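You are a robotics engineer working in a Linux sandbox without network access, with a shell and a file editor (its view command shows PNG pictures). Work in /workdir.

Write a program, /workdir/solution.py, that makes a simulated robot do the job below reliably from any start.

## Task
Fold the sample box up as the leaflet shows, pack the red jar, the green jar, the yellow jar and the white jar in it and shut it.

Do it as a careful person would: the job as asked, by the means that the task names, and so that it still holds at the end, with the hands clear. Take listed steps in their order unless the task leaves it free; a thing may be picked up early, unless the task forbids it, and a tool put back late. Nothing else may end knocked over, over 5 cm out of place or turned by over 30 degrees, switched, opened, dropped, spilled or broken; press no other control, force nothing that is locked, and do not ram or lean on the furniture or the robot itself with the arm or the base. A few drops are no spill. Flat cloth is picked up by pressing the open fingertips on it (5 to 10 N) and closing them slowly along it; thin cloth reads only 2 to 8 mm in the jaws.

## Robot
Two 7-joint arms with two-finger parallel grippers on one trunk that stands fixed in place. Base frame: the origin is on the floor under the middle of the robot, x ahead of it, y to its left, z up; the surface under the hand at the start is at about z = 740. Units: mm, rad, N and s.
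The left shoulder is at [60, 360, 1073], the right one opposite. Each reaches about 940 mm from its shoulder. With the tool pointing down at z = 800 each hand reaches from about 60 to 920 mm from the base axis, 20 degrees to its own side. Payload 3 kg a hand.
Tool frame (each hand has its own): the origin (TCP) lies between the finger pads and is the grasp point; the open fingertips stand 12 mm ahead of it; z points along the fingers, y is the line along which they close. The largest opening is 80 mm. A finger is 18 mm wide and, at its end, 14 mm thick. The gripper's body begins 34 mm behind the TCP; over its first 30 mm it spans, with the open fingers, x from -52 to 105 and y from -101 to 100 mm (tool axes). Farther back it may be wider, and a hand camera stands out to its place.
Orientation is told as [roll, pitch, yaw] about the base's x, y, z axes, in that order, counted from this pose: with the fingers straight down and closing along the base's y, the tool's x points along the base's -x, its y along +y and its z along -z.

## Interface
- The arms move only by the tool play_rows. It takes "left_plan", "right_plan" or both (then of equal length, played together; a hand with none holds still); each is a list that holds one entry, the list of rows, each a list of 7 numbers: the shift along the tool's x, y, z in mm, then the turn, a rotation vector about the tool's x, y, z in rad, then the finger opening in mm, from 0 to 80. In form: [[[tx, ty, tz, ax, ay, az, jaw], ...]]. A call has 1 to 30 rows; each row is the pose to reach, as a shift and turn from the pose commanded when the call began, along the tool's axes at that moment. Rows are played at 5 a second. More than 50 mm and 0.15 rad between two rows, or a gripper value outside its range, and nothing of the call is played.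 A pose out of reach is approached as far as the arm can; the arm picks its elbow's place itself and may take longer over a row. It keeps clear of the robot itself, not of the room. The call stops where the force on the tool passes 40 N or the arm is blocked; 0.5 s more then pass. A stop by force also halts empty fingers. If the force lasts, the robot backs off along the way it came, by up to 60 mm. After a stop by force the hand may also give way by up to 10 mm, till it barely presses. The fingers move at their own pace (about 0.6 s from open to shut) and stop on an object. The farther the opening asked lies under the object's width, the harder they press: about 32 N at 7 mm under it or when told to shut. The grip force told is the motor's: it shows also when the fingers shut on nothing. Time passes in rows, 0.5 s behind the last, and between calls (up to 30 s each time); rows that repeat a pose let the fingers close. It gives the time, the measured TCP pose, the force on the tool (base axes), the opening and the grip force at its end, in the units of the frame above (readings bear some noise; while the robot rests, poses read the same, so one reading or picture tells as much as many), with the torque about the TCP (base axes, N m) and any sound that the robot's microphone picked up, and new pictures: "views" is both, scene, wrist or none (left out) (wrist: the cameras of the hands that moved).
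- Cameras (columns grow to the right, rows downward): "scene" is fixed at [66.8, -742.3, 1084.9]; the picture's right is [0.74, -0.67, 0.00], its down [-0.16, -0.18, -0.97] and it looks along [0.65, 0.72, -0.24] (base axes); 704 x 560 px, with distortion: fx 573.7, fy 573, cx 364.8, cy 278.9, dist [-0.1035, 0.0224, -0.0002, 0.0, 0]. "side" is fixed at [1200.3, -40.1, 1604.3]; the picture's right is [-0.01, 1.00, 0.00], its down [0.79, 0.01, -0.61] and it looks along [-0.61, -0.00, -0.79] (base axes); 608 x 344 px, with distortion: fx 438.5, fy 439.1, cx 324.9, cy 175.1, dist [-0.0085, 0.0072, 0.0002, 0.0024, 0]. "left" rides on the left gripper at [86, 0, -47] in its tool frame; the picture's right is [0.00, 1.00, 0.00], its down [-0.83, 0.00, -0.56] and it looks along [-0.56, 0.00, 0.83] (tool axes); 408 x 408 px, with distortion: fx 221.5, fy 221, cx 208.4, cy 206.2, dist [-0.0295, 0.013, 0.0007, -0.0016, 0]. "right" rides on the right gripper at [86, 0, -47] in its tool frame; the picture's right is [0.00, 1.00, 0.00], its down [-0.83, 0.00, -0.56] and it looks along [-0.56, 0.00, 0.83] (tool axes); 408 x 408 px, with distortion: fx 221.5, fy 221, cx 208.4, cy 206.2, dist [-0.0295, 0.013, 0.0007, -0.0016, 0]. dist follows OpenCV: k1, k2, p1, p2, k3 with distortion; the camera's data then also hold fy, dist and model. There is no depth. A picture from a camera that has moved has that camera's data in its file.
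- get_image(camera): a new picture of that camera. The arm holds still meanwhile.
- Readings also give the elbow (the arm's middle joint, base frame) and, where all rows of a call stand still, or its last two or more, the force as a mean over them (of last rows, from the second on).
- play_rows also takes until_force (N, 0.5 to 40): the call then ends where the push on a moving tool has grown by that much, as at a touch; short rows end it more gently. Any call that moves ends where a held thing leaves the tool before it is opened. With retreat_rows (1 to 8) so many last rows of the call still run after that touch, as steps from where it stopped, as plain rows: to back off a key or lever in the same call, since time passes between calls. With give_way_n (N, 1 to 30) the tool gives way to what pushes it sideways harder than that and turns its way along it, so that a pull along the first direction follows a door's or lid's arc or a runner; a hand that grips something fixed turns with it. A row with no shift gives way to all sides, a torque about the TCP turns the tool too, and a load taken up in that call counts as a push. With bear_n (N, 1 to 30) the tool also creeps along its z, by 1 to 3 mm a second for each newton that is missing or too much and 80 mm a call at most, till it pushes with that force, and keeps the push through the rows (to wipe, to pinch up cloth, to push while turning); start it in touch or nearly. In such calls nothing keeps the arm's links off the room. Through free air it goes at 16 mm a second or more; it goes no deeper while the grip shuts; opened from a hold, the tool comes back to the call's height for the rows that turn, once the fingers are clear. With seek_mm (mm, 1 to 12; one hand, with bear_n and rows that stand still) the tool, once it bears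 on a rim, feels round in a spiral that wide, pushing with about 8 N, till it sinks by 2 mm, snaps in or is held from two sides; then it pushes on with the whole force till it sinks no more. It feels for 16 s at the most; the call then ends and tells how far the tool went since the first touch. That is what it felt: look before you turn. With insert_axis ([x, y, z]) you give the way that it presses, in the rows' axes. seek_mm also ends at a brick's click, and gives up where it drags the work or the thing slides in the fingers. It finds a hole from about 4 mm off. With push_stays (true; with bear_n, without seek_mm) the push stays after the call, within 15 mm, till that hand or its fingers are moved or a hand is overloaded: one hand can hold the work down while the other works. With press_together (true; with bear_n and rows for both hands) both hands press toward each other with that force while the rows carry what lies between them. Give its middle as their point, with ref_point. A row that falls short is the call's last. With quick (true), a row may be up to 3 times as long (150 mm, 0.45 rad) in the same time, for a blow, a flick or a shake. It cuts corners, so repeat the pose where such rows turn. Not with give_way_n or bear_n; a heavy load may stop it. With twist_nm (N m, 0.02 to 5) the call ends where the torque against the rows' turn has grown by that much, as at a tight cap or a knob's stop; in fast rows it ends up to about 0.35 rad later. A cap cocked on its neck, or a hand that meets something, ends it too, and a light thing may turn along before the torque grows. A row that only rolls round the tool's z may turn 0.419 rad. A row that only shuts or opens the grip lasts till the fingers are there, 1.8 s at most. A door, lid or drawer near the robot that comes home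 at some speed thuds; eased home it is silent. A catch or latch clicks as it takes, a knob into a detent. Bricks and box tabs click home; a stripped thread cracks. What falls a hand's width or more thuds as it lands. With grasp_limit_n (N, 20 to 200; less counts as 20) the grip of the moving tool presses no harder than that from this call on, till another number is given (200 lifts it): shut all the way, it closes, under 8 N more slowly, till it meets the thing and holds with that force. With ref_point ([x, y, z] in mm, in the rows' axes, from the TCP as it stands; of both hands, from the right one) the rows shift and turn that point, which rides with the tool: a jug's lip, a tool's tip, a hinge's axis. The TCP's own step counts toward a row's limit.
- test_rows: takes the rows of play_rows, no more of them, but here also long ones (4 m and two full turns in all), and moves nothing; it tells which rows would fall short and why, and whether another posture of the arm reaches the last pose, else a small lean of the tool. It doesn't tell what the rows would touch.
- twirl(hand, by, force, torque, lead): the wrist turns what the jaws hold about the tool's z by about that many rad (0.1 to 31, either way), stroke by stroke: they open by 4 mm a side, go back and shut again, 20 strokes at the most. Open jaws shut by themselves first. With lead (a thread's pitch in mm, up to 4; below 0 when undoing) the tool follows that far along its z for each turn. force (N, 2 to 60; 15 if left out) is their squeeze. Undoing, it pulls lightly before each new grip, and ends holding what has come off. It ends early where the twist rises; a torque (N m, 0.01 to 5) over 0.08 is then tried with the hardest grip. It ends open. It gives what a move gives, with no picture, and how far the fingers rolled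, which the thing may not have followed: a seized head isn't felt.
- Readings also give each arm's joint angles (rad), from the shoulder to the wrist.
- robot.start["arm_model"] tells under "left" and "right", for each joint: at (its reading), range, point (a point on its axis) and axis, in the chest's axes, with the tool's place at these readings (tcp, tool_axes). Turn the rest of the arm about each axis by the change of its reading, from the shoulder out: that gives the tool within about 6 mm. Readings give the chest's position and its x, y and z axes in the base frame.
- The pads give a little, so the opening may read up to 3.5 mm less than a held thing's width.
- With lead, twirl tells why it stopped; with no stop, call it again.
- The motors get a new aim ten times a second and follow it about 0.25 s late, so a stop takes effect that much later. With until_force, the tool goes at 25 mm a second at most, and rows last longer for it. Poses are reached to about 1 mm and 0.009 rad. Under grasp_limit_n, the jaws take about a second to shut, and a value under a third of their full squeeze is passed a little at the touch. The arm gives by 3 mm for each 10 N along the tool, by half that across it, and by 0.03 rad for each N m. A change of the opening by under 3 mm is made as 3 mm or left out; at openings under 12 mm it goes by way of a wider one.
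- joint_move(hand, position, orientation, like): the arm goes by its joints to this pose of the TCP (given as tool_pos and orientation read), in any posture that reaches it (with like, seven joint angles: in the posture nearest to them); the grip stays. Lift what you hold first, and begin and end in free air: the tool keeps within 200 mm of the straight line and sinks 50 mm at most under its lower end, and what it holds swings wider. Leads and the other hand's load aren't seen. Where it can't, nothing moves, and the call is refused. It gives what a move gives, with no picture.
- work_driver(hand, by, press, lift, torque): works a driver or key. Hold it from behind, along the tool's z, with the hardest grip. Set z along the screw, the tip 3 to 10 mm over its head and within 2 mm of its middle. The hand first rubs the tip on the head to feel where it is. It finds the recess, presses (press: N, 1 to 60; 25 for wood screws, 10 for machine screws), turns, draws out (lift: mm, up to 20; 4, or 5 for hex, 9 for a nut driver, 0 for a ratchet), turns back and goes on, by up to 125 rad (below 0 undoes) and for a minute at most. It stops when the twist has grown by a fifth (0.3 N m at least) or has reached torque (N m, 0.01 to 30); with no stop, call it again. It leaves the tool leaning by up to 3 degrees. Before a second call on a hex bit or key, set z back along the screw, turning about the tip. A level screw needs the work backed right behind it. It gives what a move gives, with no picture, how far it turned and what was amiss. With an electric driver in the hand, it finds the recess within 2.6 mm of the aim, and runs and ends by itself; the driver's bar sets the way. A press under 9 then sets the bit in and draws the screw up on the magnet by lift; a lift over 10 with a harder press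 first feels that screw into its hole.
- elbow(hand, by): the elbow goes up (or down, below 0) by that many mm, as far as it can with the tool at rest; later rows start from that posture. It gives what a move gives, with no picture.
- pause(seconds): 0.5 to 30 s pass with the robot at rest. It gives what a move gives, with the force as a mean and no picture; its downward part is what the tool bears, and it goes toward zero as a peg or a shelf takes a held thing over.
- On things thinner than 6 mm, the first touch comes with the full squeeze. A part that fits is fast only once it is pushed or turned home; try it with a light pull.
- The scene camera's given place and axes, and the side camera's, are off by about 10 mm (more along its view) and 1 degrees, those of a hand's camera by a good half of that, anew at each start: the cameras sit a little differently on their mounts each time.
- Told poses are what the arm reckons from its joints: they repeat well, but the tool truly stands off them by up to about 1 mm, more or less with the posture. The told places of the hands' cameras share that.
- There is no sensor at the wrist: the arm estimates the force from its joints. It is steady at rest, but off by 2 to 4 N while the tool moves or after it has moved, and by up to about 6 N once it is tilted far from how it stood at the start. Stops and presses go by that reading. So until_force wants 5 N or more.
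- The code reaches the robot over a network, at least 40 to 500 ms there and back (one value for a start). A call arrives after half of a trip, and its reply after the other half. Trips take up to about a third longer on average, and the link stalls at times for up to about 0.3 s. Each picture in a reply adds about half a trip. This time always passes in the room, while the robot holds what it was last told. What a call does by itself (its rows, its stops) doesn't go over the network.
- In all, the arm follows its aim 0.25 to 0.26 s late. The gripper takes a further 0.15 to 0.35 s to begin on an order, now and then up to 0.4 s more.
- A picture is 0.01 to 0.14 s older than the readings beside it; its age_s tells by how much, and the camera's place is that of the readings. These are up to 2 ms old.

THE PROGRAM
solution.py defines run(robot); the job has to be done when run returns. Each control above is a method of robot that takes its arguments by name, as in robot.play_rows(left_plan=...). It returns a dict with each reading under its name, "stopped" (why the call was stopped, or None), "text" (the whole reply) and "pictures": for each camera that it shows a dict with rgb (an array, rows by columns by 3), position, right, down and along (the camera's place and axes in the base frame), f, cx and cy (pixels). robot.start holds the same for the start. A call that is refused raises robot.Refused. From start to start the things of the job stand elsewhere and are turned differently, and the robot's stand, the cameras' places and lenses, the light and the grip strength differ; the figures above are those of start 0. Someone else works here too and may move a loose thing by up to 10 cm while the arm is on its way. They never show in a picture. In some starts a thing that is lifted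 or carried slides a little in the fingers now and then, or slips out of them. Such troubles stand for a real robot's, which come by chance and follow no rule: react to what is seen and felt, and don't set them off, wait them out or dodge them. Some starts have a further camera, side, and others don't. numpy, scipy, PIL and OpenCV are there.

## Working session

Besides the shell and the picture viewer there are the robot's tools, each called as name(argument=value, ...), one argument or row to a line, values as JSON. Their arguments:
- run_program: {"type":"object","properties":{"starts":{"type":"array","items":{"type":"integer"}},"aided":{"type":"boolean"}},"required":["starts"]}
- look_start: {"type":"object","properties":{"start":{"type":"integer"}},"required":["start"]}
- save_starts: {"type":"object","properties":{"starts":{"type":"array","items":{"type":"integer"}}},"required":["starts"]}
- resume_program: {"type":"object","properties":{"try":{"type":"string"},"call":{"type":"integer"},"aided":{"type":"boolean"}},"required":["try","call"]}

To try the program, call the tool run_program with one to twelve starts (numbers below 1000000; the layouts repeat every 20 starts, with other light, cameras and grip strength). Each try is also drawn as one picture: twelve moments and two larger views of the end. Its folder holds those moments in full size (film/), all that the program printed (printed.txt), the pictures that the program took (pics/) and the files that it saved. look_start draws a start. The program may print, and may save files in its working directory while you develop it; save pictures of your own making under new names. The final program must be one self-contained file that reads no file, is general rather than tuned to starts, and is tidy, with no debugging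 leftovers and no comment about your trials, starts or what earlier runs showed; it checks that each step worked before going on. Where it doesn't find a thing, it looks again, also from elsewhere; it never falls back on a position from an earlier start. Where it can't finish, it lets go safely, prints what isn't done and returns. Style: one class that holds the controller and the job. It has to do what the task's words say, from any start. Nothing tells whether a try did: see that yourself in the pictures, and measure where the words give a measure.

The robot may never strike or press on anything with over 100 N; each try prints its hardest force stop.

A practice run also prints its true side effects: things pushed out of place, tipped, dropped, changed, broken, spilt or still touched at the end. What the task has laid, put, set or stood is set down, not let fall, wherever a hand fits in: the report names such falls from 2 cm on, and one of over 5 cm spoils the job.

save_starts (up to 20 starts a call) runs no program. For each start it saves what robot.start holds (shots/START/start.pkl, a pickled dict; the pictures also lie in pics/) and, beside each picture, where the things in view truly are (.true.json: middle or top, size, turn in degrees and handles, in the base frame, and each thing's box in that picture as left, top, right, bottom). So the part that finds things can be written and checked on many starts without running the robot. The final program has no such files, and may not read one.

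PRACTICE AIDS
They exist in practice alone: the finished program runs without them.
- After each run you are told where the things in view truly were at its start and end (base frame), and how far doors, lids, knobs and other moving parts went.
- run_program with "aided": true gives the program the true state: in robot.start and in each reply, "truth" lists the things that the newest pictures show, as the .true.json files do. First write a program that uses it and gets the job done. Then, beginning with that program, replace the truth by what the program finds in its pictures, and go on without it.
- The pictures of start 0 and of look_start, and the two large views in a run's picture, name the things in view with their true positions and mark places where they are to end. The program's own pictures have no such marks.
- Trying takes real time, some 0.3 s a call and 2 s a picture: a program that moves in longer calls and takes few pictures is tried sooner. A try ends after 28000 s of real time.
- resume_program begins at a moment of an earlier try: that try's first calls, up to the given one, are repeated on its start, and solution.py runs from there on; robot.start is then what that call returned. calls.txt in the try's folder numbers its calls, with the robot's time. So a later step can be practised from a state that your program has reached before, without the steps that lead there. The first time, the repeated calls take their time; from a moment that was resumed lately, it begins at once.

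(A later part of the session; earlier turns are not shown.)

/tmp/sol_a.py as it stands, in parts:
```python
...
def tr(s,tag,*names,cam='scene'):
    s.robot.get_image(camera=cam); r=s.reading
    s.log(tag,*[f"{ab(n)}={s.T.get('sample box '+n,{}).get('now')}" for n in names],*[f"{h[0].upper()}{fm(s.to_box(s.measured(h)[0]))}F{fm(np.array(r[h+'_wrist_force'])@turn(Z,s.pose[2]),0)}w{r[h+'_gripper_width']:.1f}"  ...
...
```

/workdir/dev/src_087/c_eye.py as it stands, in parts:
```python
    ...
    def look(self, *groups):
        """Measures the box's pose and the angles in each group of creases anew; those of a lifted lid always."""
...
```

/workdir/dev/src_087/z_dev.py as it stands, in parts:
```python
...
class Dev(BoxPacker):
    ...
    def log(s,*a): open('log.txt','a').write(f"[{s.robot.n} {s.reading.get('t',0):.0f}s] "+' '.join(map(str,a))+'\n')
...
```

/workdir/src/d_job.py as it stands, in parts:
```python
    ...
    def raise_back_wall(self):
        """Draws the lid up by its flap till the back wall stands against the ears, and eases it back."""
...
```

run_program(
  starts=[50,51,52,53,54,55],
  aided=true,
)

```text
start 50: the program ran to its end; ended at 992 s after 504 calls; force stops 0; side effects: none; picture: runs/096_start50/film.png
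truly, at the start (base frame, mm): sample box middle [579.0, -130.0, 741.0], turned -167.0 degrees; red jar middle [633.0, 221.0, 755.0], turned -81.0 degrees; sample box inside top [579.0, -132.0, 743.0], turned -167.0 degrees; green jar middle [644.0, 159.0, 755.0], turned -97.0 degrees; yellow jar middle [662.0, 300.0, 755.0], turned -96.0 degrees; white jar middle [518.0, 234.0, 755.0], turned -180.0 degrees; sample box back wall middle [601.0, -231.0, 741.0], turned to -0.0 degrees (shut 90.0, open 0.0); sample box right side middle [468.0, -155.0, 741.0], turned to -0.0 degrees (shut 90.0, open 0.0); sample box right back ear middle [491.0, -255.0, 741.0], turned to 0.0 degrees (shut 90.0, open 0.0); sample box front wall middle [556.0, -29.0, 741.0], turned to -0.0 degrees (shut 90.0, open 0.0); sample box right front ear middle [446.0, -55.0, 741.0], turned to -0.0 degrees (shut 90.0, open 0.0); sample box left side middle [689.0, -106.0, 741.0], turned to -0.0 degrees (shut 90.0, open 0.0); sample box lid middle [622.0, -327.0, 741.0], turned to 0.0 degrees (shut 90.0, open 0.0); sample box left back ear middle [711.0, -206.0, 741.0], turned to 0.0 degrees (shut 90.0, open 0.0); sample box right lid wing middle [523.0, -352.0, 741.0], turned to 0.0 degrees (shut 90.0, open 0.0); sample box wall top middle [550.0, 0.0, 741.0], turned to -0.0 degrees (shut 90.0, open 0.0)
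truly, at the end (base frame, mm): sample box middle [566.0, -76.0, 741.0], turned -180.0 degrees; red jar middle [599.0, -101.0, 758.0], turned -91.0 degrees; green jar middle [537.0, -101.0, 758.0], turned -106.0 degrees; yellow jar middle [601.0, -52.0, 758.0], turned -105.0 degrees; white jar middle [536.0, -52.0, 758.0], turned 170.0 degrees; sample box wall top middle [566.0, -3.0, 795.0], turned to 86.2 degrees (shut 90.0, open 0.0); sample box lid flap middle [566.0, -11.0, 775.0], turned to 88.2 degrees (shut 90.0, open 0.0); sample box front wall middle [566.0, 1.0, 768.0], turned to 89.5 degrees (shut 90.0, open 0.0); sample box inner wall middle [566.0, -6.0, 769.0], turned to 93.0 degrees (shut 90.0, open 0.0); sample box left front ear middle [623.0, -2.0, 768.0], turned to 89.6 degrees (shut 90.0, open 0.0); sample box lid middle [566.0, -83.0, 796.0], turned to 91.4 degrees (shut 90.0, open 0.0); sample box right front ear middle [508.0, -3.0, 768.0], turned to 89.6 degrees (shut 90.0, open 0.0); sample box back wall middle [566.0, -154.0, 768.0], turned to 87.5 degrees (shut 90.0, open 0.0); sample box left back ear middle [624.0, -149.0, 768.0], turned to 89.4 degrees (shut 90.0, open 0.0); sample box right back ear middle [509.0, -150.0, 768.0], turned to 89.4 degrees (shut 90.0, open 0.0); sample box left lid wing middle [648.0, -79.0, 776.0], turned to 89.2 degrees (shut 90.0, open 0.0)
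truly, parts that move: sample box back wall turns from 90 (shut) to 0 (open) degrees: -0 at the start, -0.4 to 90.5 on the way, 87.5 at the end; sample box right side turns from 90 (shut) to 0 (open) degrees: -0 at the start, -0 to 134.5 on the way, 89 at the end; sample box right back ear turns from 90 (shut) to 0 (open) degrees: 0 at the start, -0.3 to 150.3 on the way, 89.4 at the end; sample box front wall turns from 90 (shut) to 0 (open) degrees: -0 at the start, -0.6 to 90.9 on the way, 89.5 at the end; sample box right front ear turns from 90 (shut) to 0 (open) degrees: -0 at the start, -0.3 to 145.9 on the way, 89.6 at the end; sample box left side turns from 90 (shut) to 0 (open) degrees: -0 at the start, -0 to 133.6 on the way, 89 at the end; sample box lid turns from 90 (shut) to 0 (open) degrees: 0 at the start, -0.1 to 91.4 on the way, 91.4 at the end; sample box left back ear turns from 90 (shut) to 0 (open) degrees: 0 at the start, 0 to 148.4 on the way, 89.4 at the end
The box is folded, packed and shut.

start 51: the program ran to its end; ended at 1024 s after 529 calls; force stops 0; side effects: none; picture: runs/096_start51/film.png
truly, at the start (base frame, mm): sample box middle [631.0, -44.0, 741.0], turned 153.0 degrees; red jar middle [652.0, 232.0, 755.0], turned 1.0 degrees; sample box inside top [631.0, -45.0, 743.0], turned 153.0 degrees; green jar middle [766.0, 241.0, 755.0], turned -53.0 degrees; yellow jar middle [740.0, 176.0, 755.0], turned 172.0 degrees; white jar middle [565.0, 218.0, 755.0], turned -131.0 degrees; sample box right back ear middle [484.0, -84.0, 741.0], turned to 0.0 degrees (shut 90.0, open 0.0); sample box back wall middle [585.0, -136.0, 741.0], turned to -0.0 degrees (shut 90.0, open 0.0); sample box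 right lid wing middle [447.0, -180.0, 741.0], turned to 0.0 degrees (shut 90.0, open 0.0); sample box lid middle [540.0, -223.0, 741.0], turned to 0.0 degrees (shut 90.0, open 0.0); sample box right side middle [531.0, 8.0, 741.0], turned to -0.0 degrees (shut 90.0, open 0.0); sample box left back ear middle [686.0, -186.0, 741.0], turned to 0.0 degrees (shut 90.0, open 0.0); sample box left lid wing middle [630.0, -272.0, 741.0], turned to 0.0 degrees (shut 90.0, open 0.0); sample box right front ear middle [577.0, 99.0, 741.0], turned to -0.0 degrees (shut 90.0, open 0.0); sample box lid flap middle [498.0, -306.0, 741.0], turned to 0.0 degrees (shut 90.0, open 0.0); sample box left side middle [732.0, -95.0, 741.0], turned to -0.0 degrees (shut 90.0, open 0.0)
truly, at the end (base frame, mm): sample box middle [572.0, -74.0, 741.0], turned 179.0 degrees; red jar middle [604.0, -103.0, 758.0], turned 33.0 degrees; sample box inside top [572.0, -75.0, 743.0], turned 179.0 degrees; green jar middle [541.0, -101.0, 758.0], turned -63.0 degrees; yellow jar middle [604.0, -55.0, 758.0], turned 162.0 degrees; white jar middle [540.0, -53.0, 758.0], turned -141.0 degrees; sample box wall top middle [573.0, 0.0, 794.0], turned to 93.2 degrees (shut 90.0, open 0.0); sample box lid flap middle [573.0, -9.0, 774.0], turned to 87.7 degrees (shut 90.0, open 0.0); sample box front wall middle [573.0, 3.0, 768.0], turned to 89.5 degrees (shut 90.0, open 0.0); sample box inner wall middle [573.0, -4.0, 768.0], turned to 86.0 degrees (shut 90.0, open 0.0); sample box right front ear middle [516.0, 0.0, 768.0], turned to 89.6 degrees (shut 90.0, open 0.0); sample box left front ear middle [630.0, -1.0, 768.0], turned to 89.6 degrees (shut 90.0, open 0.0); sample box lid middle [572.0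, -81.0, 795.0], turned to 91.9 degrees (shut 90.0, open 0.0); sample box back wall middle [571.0, -151.0, 768.0], turned to 87.6 degrees (shut 90.0, open 0.0); sample box right back ear middle [514.0, -147.0, 768.0], turned to 89.5 degrees (shut 90.0, open 0.0); sample box left back ear middle [629.0, -148.0, 768.0], turned to 89.5 degrees (shut 90.0, open 0.0)
truly, parts that move: sample box right back ear turns from 90 (shut) to 0 (open) degrees: 0 at the start, -0.3 to 147.1 on the way, 89.5 at the end; sample box back wall turns from 90 (shut) to 0 (open) degrees: -0 at the start, -0.7 to 90.5 on the way, 87.6 at the end; sample box right lid wing turns from 90 (shut) to 0 (open) degrees: 0 at the start, 0 to 152.4 on the way, 90 at the end; sample box lid turns from 90 (shut) to 0 (open) degrees: 0 at the start, -0.1 to 91.9 on the way, 91.9 at the end; sample box right side turns from 90 (shut) to 0 (open) degrees: -0 at the start, -0 to 131.8 on the way, 89.6 at the end; sample box left back ear turns from 90 (shut) to 0 (open) degrees: 0 at the start, -0.6 to 143.6 on the way, 89.5 at the end; sample box left lid wing turns from 90 (shut) to 0 (open) degrees: 0 at the start, 0 to 153.6 on the way, 90.5 at the end; sample box right front ear turns from 90 (shut) to 0 (open) degrees: -0 at the start, -0 to 148.1 on the way, 89.6 at the end
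pack the red jar: the red jar slipped from the fingers
The box is folded, packed and shut.

start 52: the program ran to its end; ended at 1145 s after 548 calls; force stops 2, the hardest at 40 N; side effects: none; picture: runs/096_start52/film.png
truly, at the start (base frame, mm): sample box middle [456.0, -41.0, 741.0], turned -153.0 degrees; red jar middle [440.0, 215.0, 755.0], turned 89.0 degrees; sample box inside top [457.0, -42.0, 743.0], turned -153.0 degrees; green jar middle [477.0, 291.0, 755.0], turned -154.0 degrees; yellow jar middle [627.0, 243.0, 755.0], turned 164.0 degrees; white jar middle [506.0, 169.0, 755.0], turned -151.0 degrees; sample box left side middle [556.0, 11.0, 741.0], turned to -0.0 degrees (shut 90.0, open 0.0); sample box back wall middle [503.0, -133.0, 741.0], turned to -0.0 degrees (shut 90.0, open 0.0); sample box front wall middle [408.0, 51.0, 741.0], turned to -0.0 degrees (shut 90.0, open 0.0); sample box left back ear middle [603.0, -80.0, 741.0], turned to 0.0 degrees (shut 90.0, open 0.0); sample box right side middle [355.0, -93.0, 741.0], turned to -0.0 degrees (shut 90.0, open 0.0); sample box left front ear middle [509.0, 102.0, 741.0], turned to -0.0 degrees (shut 90.0, open 0.0); sample box wall top middle [395.0, 77.0, 741.0], turned to -0.0 degrees (shut 90.0, open 0.0); sample box right back ear middle [403.0, -184.0, 741.0], turned to 0.0 degrees (shut 90.0, open 0.0); sample box inner wall middle [381.0, 104.0, 741.0], turned to -0.0 degrees (shut 90.0, open 0.0); sample box right front ear middle [308.0, -2.0, 741.0], turned to -0.0 degrees (shut 90.0, open 0.0)
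truly, at the end (base frame, mm): sample box middle [526.0, -98.0, 741.0], turned 179.0 degrees; red jar middle [556.0, -126.0, 758.0], turned 78.0 degrees; sample box inside top [526.0, -100.0, 743.0], turned 179.0 degrees; green jar middle [492.0, -123.0, 758.0], turned -165.0 degrees; yellow jar middle [557.0, -77.0, 758.0], turned 153.0 degrees; white jar middle [493.0, -76.0, 758.0], turned -162.0 degrees; sample box wall top middle [527.0, -25.0, 794.0], turned to 92.3 degrees (shut 90.0, open 0.0); sample box lid flap middle [527.0, -33.0, 774.0], turned to 87.8 degrees (shut 90.0, open 0.0); sample box front wall middle [527.0, -21.0, 768.0], turned to 89.5 degrees (shut 90.0, open 0.0); sample box inner wall middle [527.0, -29.0, 768.0], turned to 86.9 degrees (shut 90.0, open 0.0); sample box right front ear middle [470.0, -24.0, 768.0], turned to 89.6 degrees (shut 90.0, open 0.0); sample box lid middle [526.0, -105.0, 795.0], turned to 91.8 degrees (shut 90.0, open 0.0); sample box left front ear middle [585.0, -26.0, 768.0], turned to 89.6 degrees (shut 90.0, open 0.0); sample box back wall middle [524.0, -176.0, 768.0], turned to 87.6 degrees (shut 90.0, open 0.0); sample box left back ear middle [582.0, -173.0, 768.0], turned to 89.5 degrees (shut 90.0, open 0.0); sample box right back ear middle [467.0, -171.0, 768.0], turned to 89.5 degrees (shut 90.0, open 0.0)
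truly, parts that move: sample box left side turns from 90 (shut) to 0 (open) degrees: -0 at the start, -0 to 134.2 on the way, 89.5 at the end; sample box back wall turns from 90 (shut) to 0 (open) degrees: -0 at the start, -0.7 to 90.5 on the way, 87.6 at the end; sample box front wall turns from 90 (shut) to 0 (open) degrees: -0 at the start, -0.7 to 91.1 on the way, 89.5 at the end; sample box left back ear turns from 90 (shut) to 0 (open) degrees: 0 at the start, 0 to 147.4 on the way, 89.5 at the end; sample box right side turns from 90 (shut) to 0 (open) degrees: -0 at the start, -0 to 132.8 on the way, 89.5 at the end; sample box left front ear turns from 90 (shut) to 0 (open) degrees: -0 at the start, -0 to 145.6 on the way, 89.6 at the end; sample box wall top turns from 90 (shut) to 0 (open) degrees: -0 at the start, -0.4 to 96.5 on the way, 92.3 at the end; sample box right back ear turns from 90 (shut) to 0 (open) degrees: 0 at the start, 0 to 147.8 on the way, 89.5 at the end
The box is folded, packed and shut.

start 53: the program ran to its end; ended at 1565 s after 641 calls; force stops 2, the hardest at 46 N; side effects: none; picture: runs/096_start53/film.png
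truly, at the start (base frame, mm): sample box middle [635.0, -113.0, 741.0], turned 151.0 degrees; red jar middle [763.0, 224.0, 755.0], turned 170.0 degrees; sample box inside top [634.0, -114.0, 743.0], turned 151.0 degrees; green jar middle [744.0, 118.0, 755.0], turned -105.0 degrees; yellow jar middle [580.0, 111.0, 755.0], turned 119.0 degrees; white jar middle [574.0, 303.0, 755.0], turned 40.0 degrees; sample box back wall middle [585.0, -203.0, 741.0], turned to -0.0 degrees (shut 90.0, open 0.0); sample box lid middle [537.0, -288.0, 741.0], turned to 0.0 degrees (shut 90.0, open 0.0); sample box left back ear middle [684.0, -258.0, 741.0], turned to 0.0 degrees (shut 90.0, open 0.0); sample box right back ear middle [486.0, -147.0, 741.0], turned to 0.0 degrees (shut 90.0, open 0.0); sample box left lid wing middle [624.0, -341.0, 741.0], turned to 0.0 degrees (shut 90.0, open 0.0); sample box right lid wing middle [446.0, -241.0, 741.0], turned to 0.0 degrees (shut 90.0, open 0.0); sample box right front ear middle [587.0, 32.0, 741.0], turned to -0.0 degrees (shut 90.0, open 0.0); sample box lid flap middle [491.0, -370.0, 741.0], turned to 0.0 degrees (shut 90.0, open 0.0); sample box left side middle [734.0, -168.0, 741.0], turned to -0.0 degrees (shut 90.0, open 0.0); sample box right side middle [537.0, -57.0, 741.0], turned to -0.0 degrees (shut 90.0, open 0.0)
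truly, at the end (base frame, mm): sample box middle [579.0, -29.0, 741.0], turned -179.0 degrees; red jar middle [608.0, -47.0, 758.0], turned 170.0 degrees; sample box inside top [579.0, -30.0, 743.0], turned -179.0 degrees; green jar middle [551.0, -48.0, 758.0], turned -114.0 degrees; yellow jar middle [610.0, -9.0, 758.0], turned 106.0 degrees; white jar middle [547.0, -9.0, 758.0], turned 33.0 degrees; sample box lid flap middle [580.0, -126.0, 907.0], turned to 66.8 degrees (shut 90.0, open 0.0); sample box lid middle [580.0, -152.0, 828.0], turned to 77.3 degrees (shut 90.0, open 0.0); sample box left lid wing middle [661.0, -130.0, 830.0], turned to 92.7 degrees (shut 90.0, open 0.0); sample box right lid wing middle [499.0, -132.0, 830.0], turned to 92.7 degrees (shut 90.0, open 0.0); sample box wall top middle [578.0, 45.0, 795.0], turned to 88.6 degrees (shut 90.0, open 0.0); sample box front wall middle [578.0, 48.0, 768.0], turned to 89.5 degrees (shut 90.0, open 0.0); sample box inner wall middle [578.0, 41.0, 769.0], turned to 90.6 degrees (shut 90.0, open 0.0); sample box right front ear middle [521.0, 44.0, 768.0], turned to 89.6 degrees (shut 90.0, open 0.0); sample box left front ear middle [636.0, 45.0, 768.0], turned to 89.6 degrees (shut 90.0, open 0.0); sample box back wall middle [580.0, -131.0, 749.0], turned to 16.4 degrees (shut 90.0, open 0.0)
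truly, parts that move: sample box back wall turns from 90 (shut) to 0 (open) degrees: -0 at the start, -0.5 to 37.7 on the way, 16.4 at the end; sample box lid turns from 90 (shut) to 0 (open) degrees: 0 at the start, -0.2 to 127.1 on the way, 77.3 at the end; sample box left back ear turns from 90 (shut) to 0 (open) degrees: 0 at the start, -0.1 to 172 on the way, 103.6 at the end; sample box right back ear turns from 90 (shut) to 0 (open) degrees: 0 at the start, -0.3 to 172 on the way, 103.5 at the end; sample box left lid wing turns from 90 (shut) to 0 (open) degrees: 0 at the start, 0 to 156.1 on the way, 92.7 at the end; sample box right lid wing turns from 90 (shut) to 0 (open) degrees: 0 at the start, 0 to 156.1 on the way, 92.7 at the end; sample box right front ear turns from 90 (shut) to 0 (open) degrees: -0 at the start, -0 to 146.4 on the way, 89.6 at the end; sample box lid flap turns from 90 (shut) to 0 (open) degrees: 0 at the start, -18.2 to 123 on the way, 66.8 at the end
shut the lid: a hand ran into something
shut the lid: a hand ran into something
shut the lid: the box is not under the holding hand
Not done: shut the lid

start 54: the program ran to its end; ended at 979 s after 507 calls; force stops 0; side effects: none; picture: runs/096_start54/film.png
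truly, at the start (base frame, mm): sample box middle [560.0, -85.0, 741.0], turned -149.0 degrees; red jar middle [680.0, 245.0, 755.0], turned 152.0 degrees; sample box inside top [560.0, -87.0, 743.0], turned -149.0 degrees; green jar middle [580.0, 147.0, 755.0], turned 163.0 degrees; yellow jar middle [476.0, 247.0, 755.0], turned -89.0 degrees; white jar middle [558.0, 260.0, 755.0], turned -69.0 degrees; sample box back wall middle [613.0, -173.0, 741.0], turned to -0.0 degrees (shut 90.0, open 0.0); sample box left back ear middle [709.0, -114.0, 741.0], turned to 0.0 degrees (shut 90.0, open 0.0); sample box lid middle [664.0, -257.0, 741.0], turned to 0.0 degrees (shut 90.0, open 0.0); sample box left side middle [656.0, -26.0, 741.0], turned to -0.0 degrees (shut 90.0, open 0.0); sample box left lid wing middle [753.0, -207.0, 741.0], turned to 0.0 degrees (shut 90.0, open 0.0); sample box right back ear middle [516.0, -231.0, 741.0], turned to 0.0 degrees (shut 90.0, open 0.0); sample box right side middle [463.0, -144.0, 741.0], turned to -0.0 degrees (shut 90.0, open 0.0); sample box right lid wing middle [578.0, -313.0, 741.0], turned to 0.0 degrees (shut 90.0, open 0.0); sample box front wall middle [506.0, 3.0, 741.0], turned to -0.0 degrees (shut 90.0, open 0.0); box leaflet middle [921.0, -55.0, 873.0], turned -99.0 degrees
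truly, at the end (base frame, mm): sample box middle [524.0, -113.0, 741.0], turned -179.0 degrees; red jar middle [557.0, -138.0, 758.0], turned 143.0 degrees; sample box inside top [524.0, -115.0, 743.0], turned -179.0 degrees; green jar middle [493.0, -138.0, 758.0], turned 154.0 degrees; yellow jar middle [556.0, -90.0, 758.0], turned -99.0 degrees; white jar middle [492.0, -91.0, 758.0], turned -79.0 degrees; sample box wall top middle [523.0, -40.0, 795.0], turned to 87.3 degrees (shut 90.0, open 0.0); sample box lid flap middle [523.0, -48.0, 776.0], turned to 88.5 degrees (shut 90.0, open 0.0); sample box front wall middle [523.0, -36.0, 768.0], turned to 89.5 degrees (shut 90.0, open 0.0); sample box inner wall middle [523.0, -43.0, 769.0], turned to 91.9 degrees (shut 90.0, open 0.0); sample box lid middle [524.0, -120.0, 796.0], turned to 91.0 degrees (shut 90.0, open 0.0); sample box left front ear middle [580.0, -39.0, 768.0], turned to 89.6 degrees (shut 90.0, open 0.0); sample box right front ear middle [465.0, -40.0, 768.0], turned to 89.6 degrees (shut 90.0, open 0.0); sample box back wall middle [524.0, -191.0, 768.0], turned to 87.5 degrees (shut 90.0, open 0.0); sample box left back ear middle [582.0, -186.0, 768.0], turned to 89.4 degrees (shut 90.0, open 0.0); sample box right back ear middle [467.0, -187.0, 768.0], turned to 89.4 degrees (shut 90.0, open 0.0)
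truly, parts that move: sample box back wall turns from 90 (shut) to 0 (open) degrees: -0 at the start, -0.4 to 90.5 on the way, 87.5 at the end; sample box left back ear turns from 90 (shut) to 0 (open) degrees: 0 at the start, -0.3 to 148.1 on the way, 89.4 at the end; sample box lid turns from 90 (shut) to 0 (open) degrees: 0 at the start, -0.2 to 91 on the way, 91 at the end; sample box left side turns from 90 (shut) to 0 (open) degrees: -0 at the start, -0 to 134.6 on the way, 89 at the end; sample box left lid wing turns from 90 (shut) to 0 (open) degrees: 0 at the start, 0 to 157.4 on the way, 92.9 at the end; sample box right back ear turns from 90 (shut) to 0 (open) degrees: 0 at the start, -0.4 to 151.4 on the way, 89.4 at the end; sample box right side turns from 90 (shut) to 0 (open) degrees: -0 at the start, -0 to 133 on the way, 89 at the end; sample box right lid wing turns from 90 (shut) to 0 (open) degrees: 0 at the start, 0 to 156.9 on the way, 92.6 at the end
The box is folded, packed and shut.

start 55: the program ran to its end; ended at 1155 s after 533 calls; force stops 0; side effects: none; picture: runs/096_start55/film.png
truly, at the start (base frame, mm): sample box middle [579.0, -238.0, 741.0], turned -180.0 degrees; red jar middle [521.0, 209.0, 755.0], turned 123.0 degrees; sample box inside top [579.0, -240.0, 743.0], turned -180.0 degrees; green jar middle [452.0, 32.0, 755.0], turned 45.0 degrees; yellow jar middle [689.0, 46.0, 755.0], turned -128.0 degrees; white jar middle [623.0, 246.0, 755.0], turned -38.0 degrees; sample box right side middle [466.0, -239.0, 741.0], turned to -0.0 degrees (shut 90.0, open 0.0); sample box back wall middle [580.0, -341.0, 741.0], turned to -0.0 degrees (shut 90.0, open 0.0); sample box front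 wall middle [578.0, -135.0, 741.0], turned to -0.0 degrees (shut 90.0, open 0.0); sample box right back ear middle [467.0, -341.0, 741.0], turned to 0.0 degrees (shut 90.0, open 0.0); sample box right front ear middle [465.0, -136.0, 741.0], turned to -0.0 degrees (shut 90.0, open 0.0); sample box wall top middle [578.0, -105.0, 741.0], turned to -0.0 degrees (shut 90.0, open 0.0); sample box left side middle [692.0, -237.0, 741.0], turned to -0.0 degrees (shut 90.0, open 0.0); sample box inner wall middle [577.0, -75.0, 741.0], turned to -0.0 degrees (shut 90.0, open 0.0); sample box left back ear middle [693.0, -339.0, 741.0], turned to 0.0 degrees (shut 90.0, open 0.0); sample box left front ear middle [691.0, -134.0, 741.0], turned to -0.0 degrees (shut 90.0, open 0.0)
truly, at the end (base frame, mm): sample box middle [524.0, -115.0, 741.0], turned 179.0 degrees; red jar middle [556.0, -141.0, 758.0], turned 112.0 degrees; sample box inside top [524.0, -116.0, 743.0], turned 179.0 degrees; green jar middle [491.0, -140.0, 758.0], turned 33.0 degrees; yellow jar middle [556.0, -93.0, 758.0], turned -139.0 degrees; white jar middle [492.0, -93.0, 758.0], turned -49.0 degrees; sample box wall top middle [525.0, -41.0, 794.0], turned to 91.2 degrees (shut 90.0, open 0.0); sample box lid flap middle [525.0, -49.0, 775.0], turned to 88.0 degrees (shut 90.0, open 0.0); sample box front wall middle [525.0, -38.0, 768.0], turned to 89.5 degrees (shut 90.0, open 0.0); sample box inner wall middle [525.0, -45.0, 768.0], turned to 88.0 degrees (shut 90.0, open 0.0); sample box left front ear middle [582.0, -42.0, 768.0], turned to 89.6 degrees (shut 90.0, open 0.0); sample box lid middle [524.0, -122.0, 796.0], turned to 91.6 degrees (shut 90.0, open 0.0); sample box right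 front ear middle [467.0, -40.0, 768.0], turned to 89.6 degrees (shut 90.0, open 0.0); sample box back wall middle [523.0, -192.0, 768.0], turned to 87.6 degrees (shut 90.0, open 0.0); sample box right back ear middle [465.0, -187.0, 768.0], turned to 89.4 degrees (shut 90.0, open 0.0); sample box left back ear middle [580.0, -189.0, 768.0], turned to 89.4 degrees (shut 90.0, open 0.0)
truly, parts that move: sample box right side turns from 90 (shut) to 0 (open) degrees: -0 at the start, -0 to 131 on the way, 89.2 at the end; sample box back wall turns from 90 (shut) to 0 (open) degrees: -0 at the start, -0.5 to 90.5 on the way, 87.6 at the end; sample box front wall turns from 90 (shut) to 0 (open) degrees: -0 at the start, -0.5 to 91 on the way, 89.5 at the end; sample box right back ear turns from 90 (shut) to 0 (open) degrees: 0 at the start, -0.1 to 149.1 on the way, 89.4 at the end; sample box right front ear turns from 90 (shut) to 0 (open) degrees: -0 at the start, -0 to 146.8 on the way, 89.6 at the end; sample box wall top turns from 90 (shut) to 0 (open) degrees: -0 at the start, -0.4 to 97.3 on the way, 91.2 at the end; sample box left side turns from 90 (shut) to 0 (open) degrees: -0 at the start, -0 to 134.3 on the way, 89.3 at the end; sample box inner wall turns from 90 (shut) to 0 (open) degrees: -0 at the start, -1.1 to 106.8 on the way, 88 at the end
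The box is folded, packed and shut.
```

```bash
cd /workdir; dev/S 096 | grep -v '^ *$' | grep -v ROCKED | cut -c1-330 | head -70
```

```text
## 096_start50 qmin 0.81 err [-0.8 -0.8  0.1] max [ 1.8 13.2  0.5]
    q0.88 (579,-129,192) edge 448 jars r(-0,1) g(0,1) y(-2,0) w(0,0) >(563,-129,180) >(549,-131,180) E(-187,30) (12,2) q0.98 *click, click* 
  [240] drag (563,-79,180)
    bac=36/33 lid=-4/2 fla=23/15; tilt31 bac=34/31 lid=-4/0; 
    tilt31 bac=33/31 lid=-4/0; 
    tilt31 bac=31/31 lid=1/0; 
  [376] drag (567,-79,180)
    bac=32/32 lid=2/1; red bac=32/32 lid=2/1; {red 203 True 0.92 (2.5,-3.0)} green bac=32/32 lid=1/1; {red 203 True 0.92 (2.5,-3.0)} yellow bac=32/32 lid=1/1; {red 203 True 0.94 (2.5,-3.0)} white bac=32/32 lid=2/1; {red 202 True 0.94 (2.5,-3.0)} {green 202 True 0.97 (0.3,-2.7)} {yellow 202 True 0.97 (1.7,-2.7)} bac=84/88 lid=90/
## 096_start51 qmin 0.78 err [0.3 1.8 0. ] max [ 0.9 10.5  0.7]
    q0.92 (630,-46,153) edge 452 jars r(0,-0) g(1,-1) y(-1,-1) w(0,0) >(567,-90,180) >(567,-90,180) ns=70/74; nbe=81/86; nfe=93/87; nfe=78/87; ns=68/73 nfe=78/87; nfe=78/87; ns=69/73 nfe=78/87; ffe=81/87 nfe=78/87; E(-186,34) (14,2) q0.94 *click, click* 
  [247] drag (567,-75,180)
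    bac=33/35 lid=6/4; tilt30 bac=28/30 lid=3/1; 
    tilt30 bac=28/30 lid=2/1; 
    tilt30 bac=28/30 lid=4/1 fla=67/73; 
  [384] drag (572,-77,179)
    bac=29/30 lid=2/2; red 
  [404] stop play<set_down<set_down stopped in row 5 (left hand): the held thing left the tool; the commanded pose is 
  [404] TROUBLE the red jar slipped from the fingers
    bac=29/30 lid=2/2; 
  [413] AGAIN pack the red jar 1: red bac=30/30 lid=2/2; green bac=29/30 lid=2/2; yellow bac=30/30 lid=2/2; {yellow 202 True 0.98 (3.0,-0.5)} white bac=29/30 lid=2/2; nbe=81/90 bac=85/88 lid=91/92; END 529 1024s
## 096_start52 qmin 0.91 err [0.5 0.2 0.2] max [ 0.8 11.7  0.7]
    q0.96 (456,-41,207) edge 300 jars r(0,-0) g(1,0) y(-1,1) w(-1,0) >(520,-96,180) 
  [20] stop play<slide<slide<make_room stopped in row 3 (left hand): the force on the tool passed its limit at 40 N (
    >(520,-96,180) >(520,-96,180) 
  [44] stop play<slide<slide<make_room stopped in row 6 (left hand): the force on the tool passed its limit at 40 N (
    >(449,-97,180) >(465,-99,180) >(520,-99,180) nfe=84/88; ffe=90/86; E(-186,32) (13,2) q0.91 *click, click* bac=32/34 lid=4/2; tilt31 bac=30/32 lid=1/0; 
    tilt31 bac=30/32 lid=1/0; 
    tilt31 bac=31/31 lid=1/0; 
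  [421] drag (526,-99,179)
    bac=32/32 lid=0/1; red bac=33/32 lid=-1/1; green bac=32/32 lid=-0/1; yellow bac=32/32 lid=-0/1; white bac=32/32 lid=-0/1; bac=86/88 lid=90/92; END 548 1144s
## 096_start53 qmin 0.61 err [ 0.   0.1 -0.3] max [ 0.9 41.9  0.8]
    q0.97 (635,-113,150) edge 452 jars r(0,-2) g(2,-1) y(0,0) w(1,-1) >(544,-154,180) green yellow >(567,-130,180) nfe=92/86; E(-189,21) (7,2) q0.98 *click, click* 
  [281] drag (567,-75,180)
    bac=10/-0 lid=30/32; bac=7/7 lid=22/23; bac=7/6 lid=20/22; bac=7/5 lid=19/22 fla=68/72; red bac=6/5 lid=20/22; green bac=6/5 lid=20/22; yellow bac=6/5 lid=20/22; white bac=6/5 lid=20/22; inn=90/101 bac=34/36 lid=126/126 fla=88/72; 
  [551] AGAIN shut the lid 1: 
  [561] stop play<return_lid<shut stopped in row 17 (right hand): the force on the tool passed its limit at 45 N (the 
  [561] TROUBLE a hand ran into something
    inn=90/99 bac=13/15 lid=76/77 fla=88/73; 
  [569] AGAIN shut the lid 2: bac=96/34 lid=75/126 fla=88/72; 
  [598] AGAIN shut the lid 3: 
  [608] stop play<return_lid<shut stopped in row 19 (right hand): the force on the tool passed its limit at 46 N (the 
  [608] TROUBLE a hand ran into something
    bac=59/16 lid=56/78 fla=88/67; 
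  [617] AGAIN shut the lid 4: 
  [625] TROUBLE the box is not under the holding hand
    bac=14/16 lid=77/77 fla=88/67; END 641 1563s
## 096_start54 qmin 0.82 err [ 0.3 -1.2 -0.1] max [ 0.9 12.6  0.6]
    q0.96 (559,-84,211) edge 400 jars r(-2,0) g(-1,0) y(-0,0) w(-2,0) >(520,-118,180) >(520,-121,180) E(-187,30) (12,2) q0.96 *click, click* 
  [246] drag (520,-117,180)
    bac=34/32 lid=-1/1; tilt30 bac=31/30 lid=-2/0; 
    tilt30 bac=31/30 lid=-2/0; 
    tilt30 bac=31/30 lid=0/0; 
  [381] drag (523,-116,180)
    bac=31/32 lid=0/0; red bac=31/32 lid=1/0; green bac=31/32 lid=1/0; yellow bac=31/32 lid=0/0; white bac=31/32 lid=0/0; bac=85/88 lid=90/91; END 507 978s
## 096_start55 qmin 0.95 err [ 0.4  0.3 -0.2] max [ 1.3 12.7  1. ]
    q0.98 (579,-238,180) edge 400 jars r(1,-1) g(2,0) y(-2,-4) w(0,-2) green yellow >(520,-205,180) E(-187,30) (12,2) q0.95 *click, click* 
  [263] drag (520,-117,180)
    bac=33/34 lid=4/3; tilt31 bac=30/31 lid=3/0; 
    tilt31 bac=30/31 lid=3/0; 
    tilt31 bac=30/32 lid=2/0; 
  [407] drag (524,-117,179)
    bac=32/32 lid=1/2; red bac=32/32 lid=1/2; green bac=32/32 lid=1/2; yellow bac=32/32 lid=1/2; white bac=32/32 lid=1/2; bac=86/88 lid=89/92; END 533 1154s
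```

```bash
cd /workdir && grep -n -A6 '== raise the back' runs/096_start53/log.txt | cut -c1-150; n=$(grep -n 'scoop_flap' runs/096_start53/trace.txt | head -1 | cut -d: -f1); sed -n "$((n-3)),$((n+8))p" runs/096_start53/trace.txt | cut -c1-150; n=$(grep -n 'scoop_flap' runs/096_start51/trace.txt | head -1 | cut -d: -f1); sed -n "$((n-3)),$((n+8))p" runs/096_start51/trace.txt | cut -c1-150
```

```text
38:[281 657s] == raise the back wall 
39-[281 657s]   drag (567,-75,180)
40-[291 680s] look q0.94 (567,-75,180) err(0.2,0.0)y-0.4
41-[311 729s] look q0.92 (567,-75,180) err(-0.3,0.1)y-0.3 fla=18/19
42-[330 782s] look q0.97 (569,-74,180) err(0.1,-0.9)y-0.2 bac=10/-0 lid=30/32 fla=9/9
43-[330 782s] == fold the far wing in 
44-[363 865s] look q0.98 (570,-77,179) err(-0.1,-0.4)y-0.7 bac=7/7 lid=22/23 fw=92/93
315 738.5 play_rows play<hold<raise_back_wall L(-0.8,-71.8,71.2)F(0,-2,2)w70q0.7 R(-1.0,243.9,152.0)F(0,1,-1)w80q-0.0 stopped in row 11 (left hand): t
316 740.2 play_rows play<hold<raise_back_wall L(-0.9,-71.8,71.1)F(0,-2,4)w70q0.7 R(-1.0,243.9,152.0)F(0,1,-1)w80q-0.0  
317 742.4 play_rows play<press<hold L(-0.7,-70.9,70.9)F(6,-3,24)w70q0.7 R(-0.5,243.9,152.3)F(0,1,-1)w80q-0.0  
318 746.2 play_rows play<scoop_flap<raise_back_wall L(-0.9,-71.0,70.9)F(5,-3,25)w70q0.7 R(-35.4,287.8,52.2)F(-0,1,-0)w80q-0.0  
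319 751.8 play_rows play<scoop_flap<raise_back_wall L(-1.2,-71.1,70.9)F(4,-2,24)w70q0.7 R(-36.1,248.5,97.4)F(-2,5,-0)w80q0.0  
320 755.6 play_rows play<scoop_flap<raise_back_wall L(-1.4,-71.4,70.8)F(4,-3,24)w70q0.7 R(-36.0,262.9,113.6)F(-1,3,2)w6q0.0  
321 762.7 play_rows play<raise_back_wall<a L(-2.4,-72.1,71.0)F(4,-3,25)w70q0.7 R(-36.1,31.7,219.7)F(4,4,-1)w3q0.0  
322 764.1 play_rows play<raise_back_wall<a L(-2.7,-71.8,71.0)F(4,-4,26)w70q0.7 R(-36.2,13.3,214.7)F(5,3,-0)w3q0.0  
323 769.3 play_rows play<raise_back_wall<a L(-3.0,-71.1,71.0)F(3,-3,26)w70q0.7 R(-36.8,222.3,157.4)F(-2,5,8)w2q-0.1  
324 772.8 play_rows play<grip<raise_back_wall L(-3.0,-71.0,71.0)F(3,-2,25)w70q0.7 R(-36.7,223.4,157.5)F(0,0,2)w50q-0.1  
325 774.3 play_rows play<raise_back_wall<a L(-3.0,-71.0,71.0)F(2,-2,24)w70q0.7 R(-36.1,220.7,205.2)F(-1,2,-2)w50q-0.1  
326 776.6 play_rows play<rise<perch<look L(-1.3,-71.9,249.9)F(0,-1,0)w70q0.9 R(-37.3,221.6,261.8)F(0,0,-0)w50q-0.1  
280 515.5 play_rows play<hold<raise_back_wall L(-0.6,-71.5,71.4)F(1,1,2)w70q0.6 R(0.3,244.5,151.1)F(2,1,-1)w80q-0.1 stopped in row 9 (left hand): the 
281 516.8 play_rows play<hold<raise_back_wall L(-0.7,-71.5,71.4)F(2,2,4)w70q0.6 R(0.4,244.5,151.2)F(1,1,-1)w80q-0.1  
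282 518.4 play_rows play<press<hold L(-1.0,-70.4,71.1)F(7,0,24)w70q0.6 R(0.7,244.5,151.2)F(2,1,-1)w80q-0.1  
283 521.8 play_rows play<scoop_flap<raise_back_wall L(-1.1,-70.8,71.1)F(6,2,26)w70q0.6 R(-34.3,288.2,51.3)F(3,0,1)w80q-0.1  
284 526.9 play_rows play<scoop_flap<raise_back_wall L(-1.1,-71.3,70.9)F(5,2,24)w70q0.6 R(-34.9,247.0,95.9)F(0,2,-1)w80q-0.0  
285 530.3 play_rows play<scoop_flap<raise_back_wall L(-1.8,-72.6,70.6)F(5,-2,24)w70q0.6 R(-34.6,260.4,112.0)F(2,-1,1)w3q-0.0  
286 536.9 play_rows play<raise_back_wall<a L(-2.6,-71.7,70.6)F(3,1,24)w70q0.6 R(-34.6,32.2,219.1)F(-0,2,0)w3q-0.0  
287 537.9 play_rows play<raise_back_wall<a L(-2.9,-72.0,70.5)F(3,-1,24)w70q0.6 R(-35.0,14.4,215.5)F(2,3,-0)w3q-0.0  
288 542.6 play_rows play<raise_back_wall<a L(-2.7,-70.7,70.5)F(3,3,24)w70q0.6 R(-34.6,220.8,155.1)F(1,-2,-0)w3q-0.1  
289 544.6 play_rows play<grip<raise_back_wall L(-2.7,-70.4,70.5)F(2,4,24)w70q0.6 R(-33.8,221.8,154.4)F(1,-0,1)w50q-0.1  
290 545.6 play_rows play<raise_back_wall<a L(-2.8,-70.4,70.3)F(3,3,25)w70q0.6 R(-34.1,221.6,205.1)F(1,1,-0)w50q-0.1  
291 547.8 play_rows play<rise<perch<look L(-0.9,-70.6,248.2)F(1,2,-2)w70q0.7 R(-34.3,221.8,261.1)F(0,1,-0)w50q-0.1  
```

View /workdir/runs/096_start53/film.png

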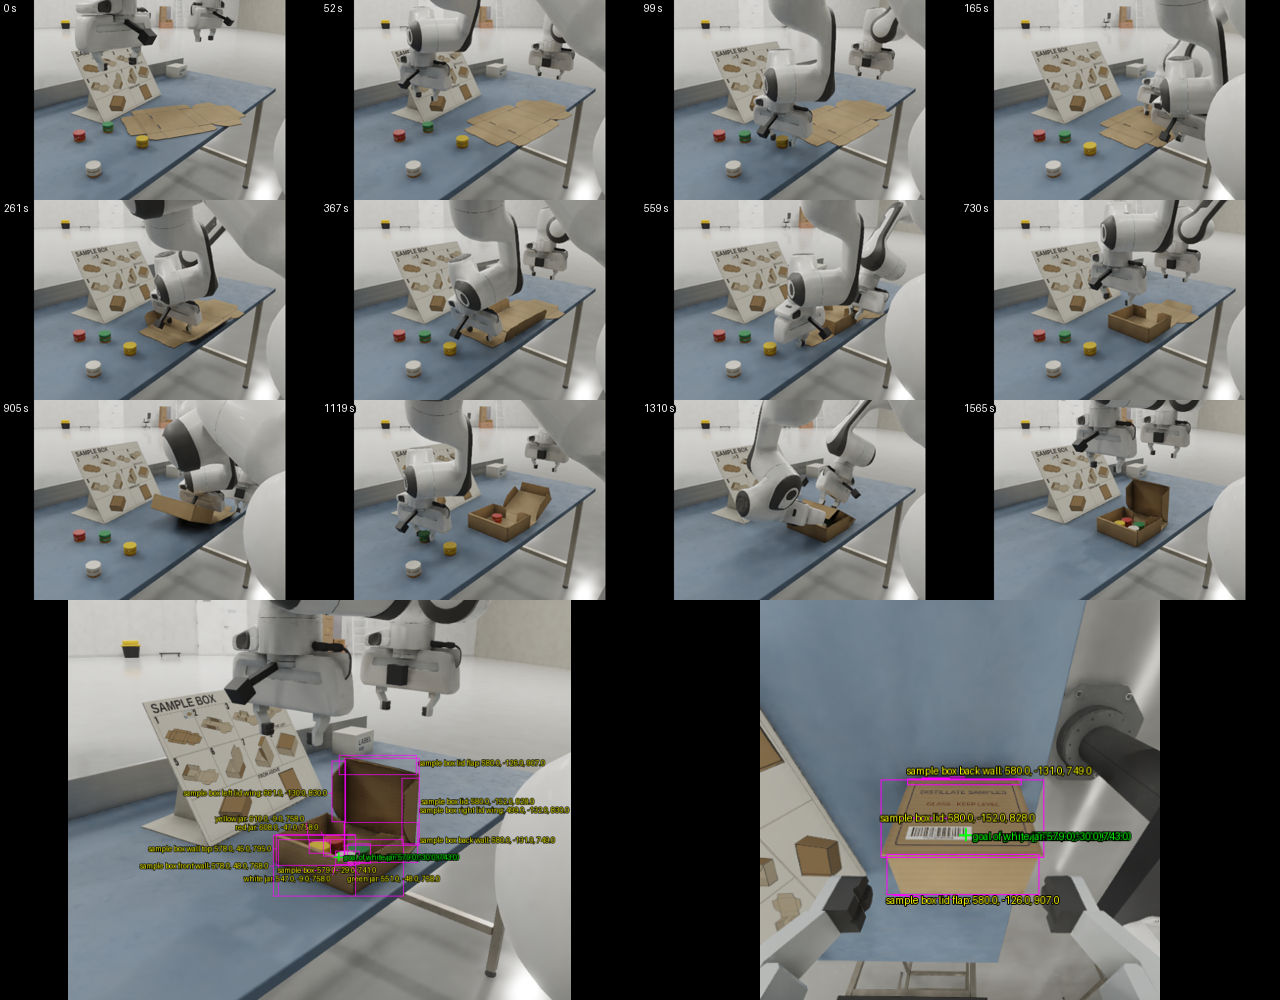

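```bash
cd /workdir && cat > /tmp/e2.txt <<'E'
s.make_room=lambda *a:None
go=s.go
def g(hand,way,**k):
    if hand=='right' and isinstance(way,list) and len(way)==16:
        for i in range(0,16,4):
            tr(s,'arc','back wall','lid','lid flap'); s.log('   tilt',s.T['sample box'].get('tilt'),s.T['sample box']['centre']); go(hand,way[i:i+4],**k)
        tr(s,'arc','back wall','lid','lid flap'); s.log('   tilt',s.T['sample box'].get('tilt'),s.T['sample box']['centre'])
    else: return go(hand,way,**k)
s.go=g
s.raise_back_wall()
s.look(['flap'])
E
dev/x runs/096_start53/state_311.pkl < /tmp/e2.txt
```

```text
(no output)
```

resume_program(
  try="096_start53",
  call=311,
  aided=true,
)

```text
start 53: the program ran to its end; ended at 790 s after 26 calls; force stops 0; side effects: none; picture: runs/097_start53/film.png
truly, at the start (base frame, mm): sample box middle [635.0, -113.0, 741.0], turned 151.0 degrees; red jar middle [763.0, 224.0, 755.0], turned 170.0 degrees; sample box inside top [634.0, -114.0, 743.0], turned 151.0 degrees; green jar middle [744.0, 118.0, 755.0], turned -105.0 degrees; yellow jar middle [580.0, 111.0, 755.0], turned 119.0 degrees; white jar middle [574.0, 303.0, 755.0], turned 40.0 degrees; sample box back wall middle [585.0, -203.0, 741.0], turned to -0.0 degrees (shut 90.0, open 0.0); sample box lid middle [537.0, -288.0, 741.0], turned to 0.0 degrees (shut 90.0, open 0.0); sample box left back ear middle [684.0, -258.0, 741.0], turned to 0.0 degrees (shut 90.0, open 0.0); sample box right back ear middle [486.0, -147.0, 741.0], turned to 0.0 degrees (shut 90.0, open 0.0); sample box left lid wing middle [624.0, -341.0, 741.0], turned to 0.0 degrees (shut 90.0, open 0.0); sample box right lid wing middle [446.0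, -241.0, 741.0], turned to 0.0 degrees (shut 90.0, open 0.0); sample box right front ear middle [587.0, 32.0, 741.0], turned to -0.0 degrees (shut 90.0, open 0.0); sample box lid flap middle [491.0, -370.0, 741.0], turned to 0.0 degrees (shut 90.0, open 0.0); sample box left side middle [734.0, -168.0, 741.0], turned to -0.0 degrees (shut 90.0, open 0.0); sample box right side middle [537.0, -57.0, 741.0], turned to -0.0 degrees (shut 90.0, open 0.0)
truly, at the end (base frame, mm): sample box middle [569.0, -75.0, 741.0], turned -180.0 degrees; red jar middle [763.0, 224.0, 755.0], turned 170.0 degrees; sample box inside top [569.0, -77.0, 743.0], turned -180.0 degrees; green jar middle [695.0, 169.0, 755.0], turned -105.0 degrees; yellow jar middle [577.0, 167.0, 755.0], turned 119.0 degrees; white jar middle [574.0, 303.0, 755.0], turned 40.0 degrees; sample box lid flap middle [569.0, -322.0, 864.0], turned to 10.4 degrees (shut 90.0, open 0.0); sample box lid middle [569.0, -257.0, 798.0], turned to 34.3 degrees (shut 90.0, open 0.0); sample box wall top middle [569.0, -1.0, 795.0], turned to 87.2 degrees (shut 90.0, open 0.0); sample box right lid wing middle [467.0, -259.0, 801.0], turned to 0.2 degrees (shut 90.0, open 0.0); sample box left lid wing middle [671.0, -259.0, 801.0], turned to 0.2 degrees (shut 90.0, open 0.0); sample box front wall middle [569.0, 2.0, 768.0], turned to 89.5 degrees (shut 90.0, open 0.0); sample box inner wall middle [569.0, -5.0, 769.0], turned to 92.1 degrees (shut 90.0, open 0.0); sample box right front ear middle [511.0, -2.0, 768.0], turned to 89.6 degrees (shut 90.0, open 0.0); sample box left front ear middle [626.0, -2.0, 768.0], turned to 89.6 degrees (shut 90.0, open 0.0); sample box right back ear middle [511.0, -150.0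, 768.0], turned to 87.2 degrees (shut 90.0, open 0.0)
truly, parts that move: sample box back wall turns from 90 (shut) to 0 (open) degrees: -0 at the start, -0.5 to 0.5 on the way, -0 at the end; sample box lid turns from 90 (shut) to 0 (open) degrees: 0 at the start, -0.2 to 70.8 on the way, 34.3 at the end; sample box left back ear turns from 90 (shut) to 0 (open) degrees: 0 at the start, -0.1 to 146.3 on the way, 86.2 at the end; sample box right back ear turns from 90 (shut) to 0 (open) degrees: 0 at the start, -0.3 to 148.8 on the way, 87.2 at the end; sample box left lid wing turns from 90 (shut) to 0 (open) degrees: 0 at the start, 0 to 0.2 on the way, 0.2 at the end; sample box right lid wing turns from 90 (shut) to 0 (open) degrees: 0 at the start, 0 to 0.2 on the way, 0.2 at the end; sample box right front ear turns from 90 (shut) to 0 (open) degrees: -0 at the start, -0 to 146.4 on the way, 89.6 at the end; sample box lid flap turns from 90 (shut) to 0 (open) degrees: 0 at the start, -17.4 to 68.8 on the way, 10.4 at the end
```

```bash
cd /workdir && cat runs/097_start53/log.txt | cut -c1-170; cat > /tmp/mont.py <<'E'
import sys,glob
from PIL import Image
fs=sorted(glob.glob(sys.argv[1]+'/pics/*scene.png'))[-int(sys.argv[2]):]
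ims=[Image.open(f) for f in fs]; w,h=ims[0].size
box=eval(sys.argv[3]) if len(sys.argv)>3 else (0,0,w,h)
ims=[i.crop(box) for i in ims]; w,h=ims[0].size; n=3
M=Image.new('RGB',(w*n,h*((len(ims)+n-1)//n)))
for k,i in enumerate(ims): M.paste(i,(k%n*w,k//n*h))
M.thumbnail((1300,900)); M.save('/tmp/mont.png')
E
python3 /tmp/mont.py runs/097_start53 5 "(200,50,620,420)"
```

```text
[10 755s] arc bw=None lid=15.4 lf=68.8 L(-0.9,-71.3,70.8)F(4,-2,26)w69.9 R(-34.6,263.2,113.7)F(-0,4,1)w6.0
[10 755s]    tilt 0 [568.0, -75.0, 741.0]
[12 759s] arc bw=None lid=40.2 lf=45.7 L(-1.0,-71.3,70.8)F(3,-1,24)w69.9 R(-34.5,219.7,169.4)F(-1,4,-0)w5.2
[12 759s]    tilt 0 [568.0, -75.0, 741.0]
[14 762s] arc bw=None lid=62.5 lf=11.7 L(-1.2,-72.3,70.9)F(3,-3,26)w69.9 R(-34.2,157.2,209.0)F(-1,4,-1)w2.9
[14 762s]    tilt 1 [568.0, -75.0, 743.0]
[16 766s] arc bw=None lid=70.4 lf=-4.0 L(-1.6,-72.7,70.9)F(3,-4,25)w69.9 R(-34.6,86.4,223.6)F(0,3,-1)w2.6
[16 766s]    tilt 2 [569.0, -75.0, 744.0]
[18 769s] arc bw=None lid=70.8 lf=-17.4 L(-1.8,-72.3,71.0)F(2,-2,25)w69.9 R(-34.1,14.3,215.2)F(2,4,0)w2.3
[18 769s]    tilt 1 [569.0, -75.0, 743.0]
[26 788s] look q0.98 (569,-74,180) err(0.3,-0.5)y-0.2 bac=11 lid=31/34 fla=13/10
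[26 788s] end
```

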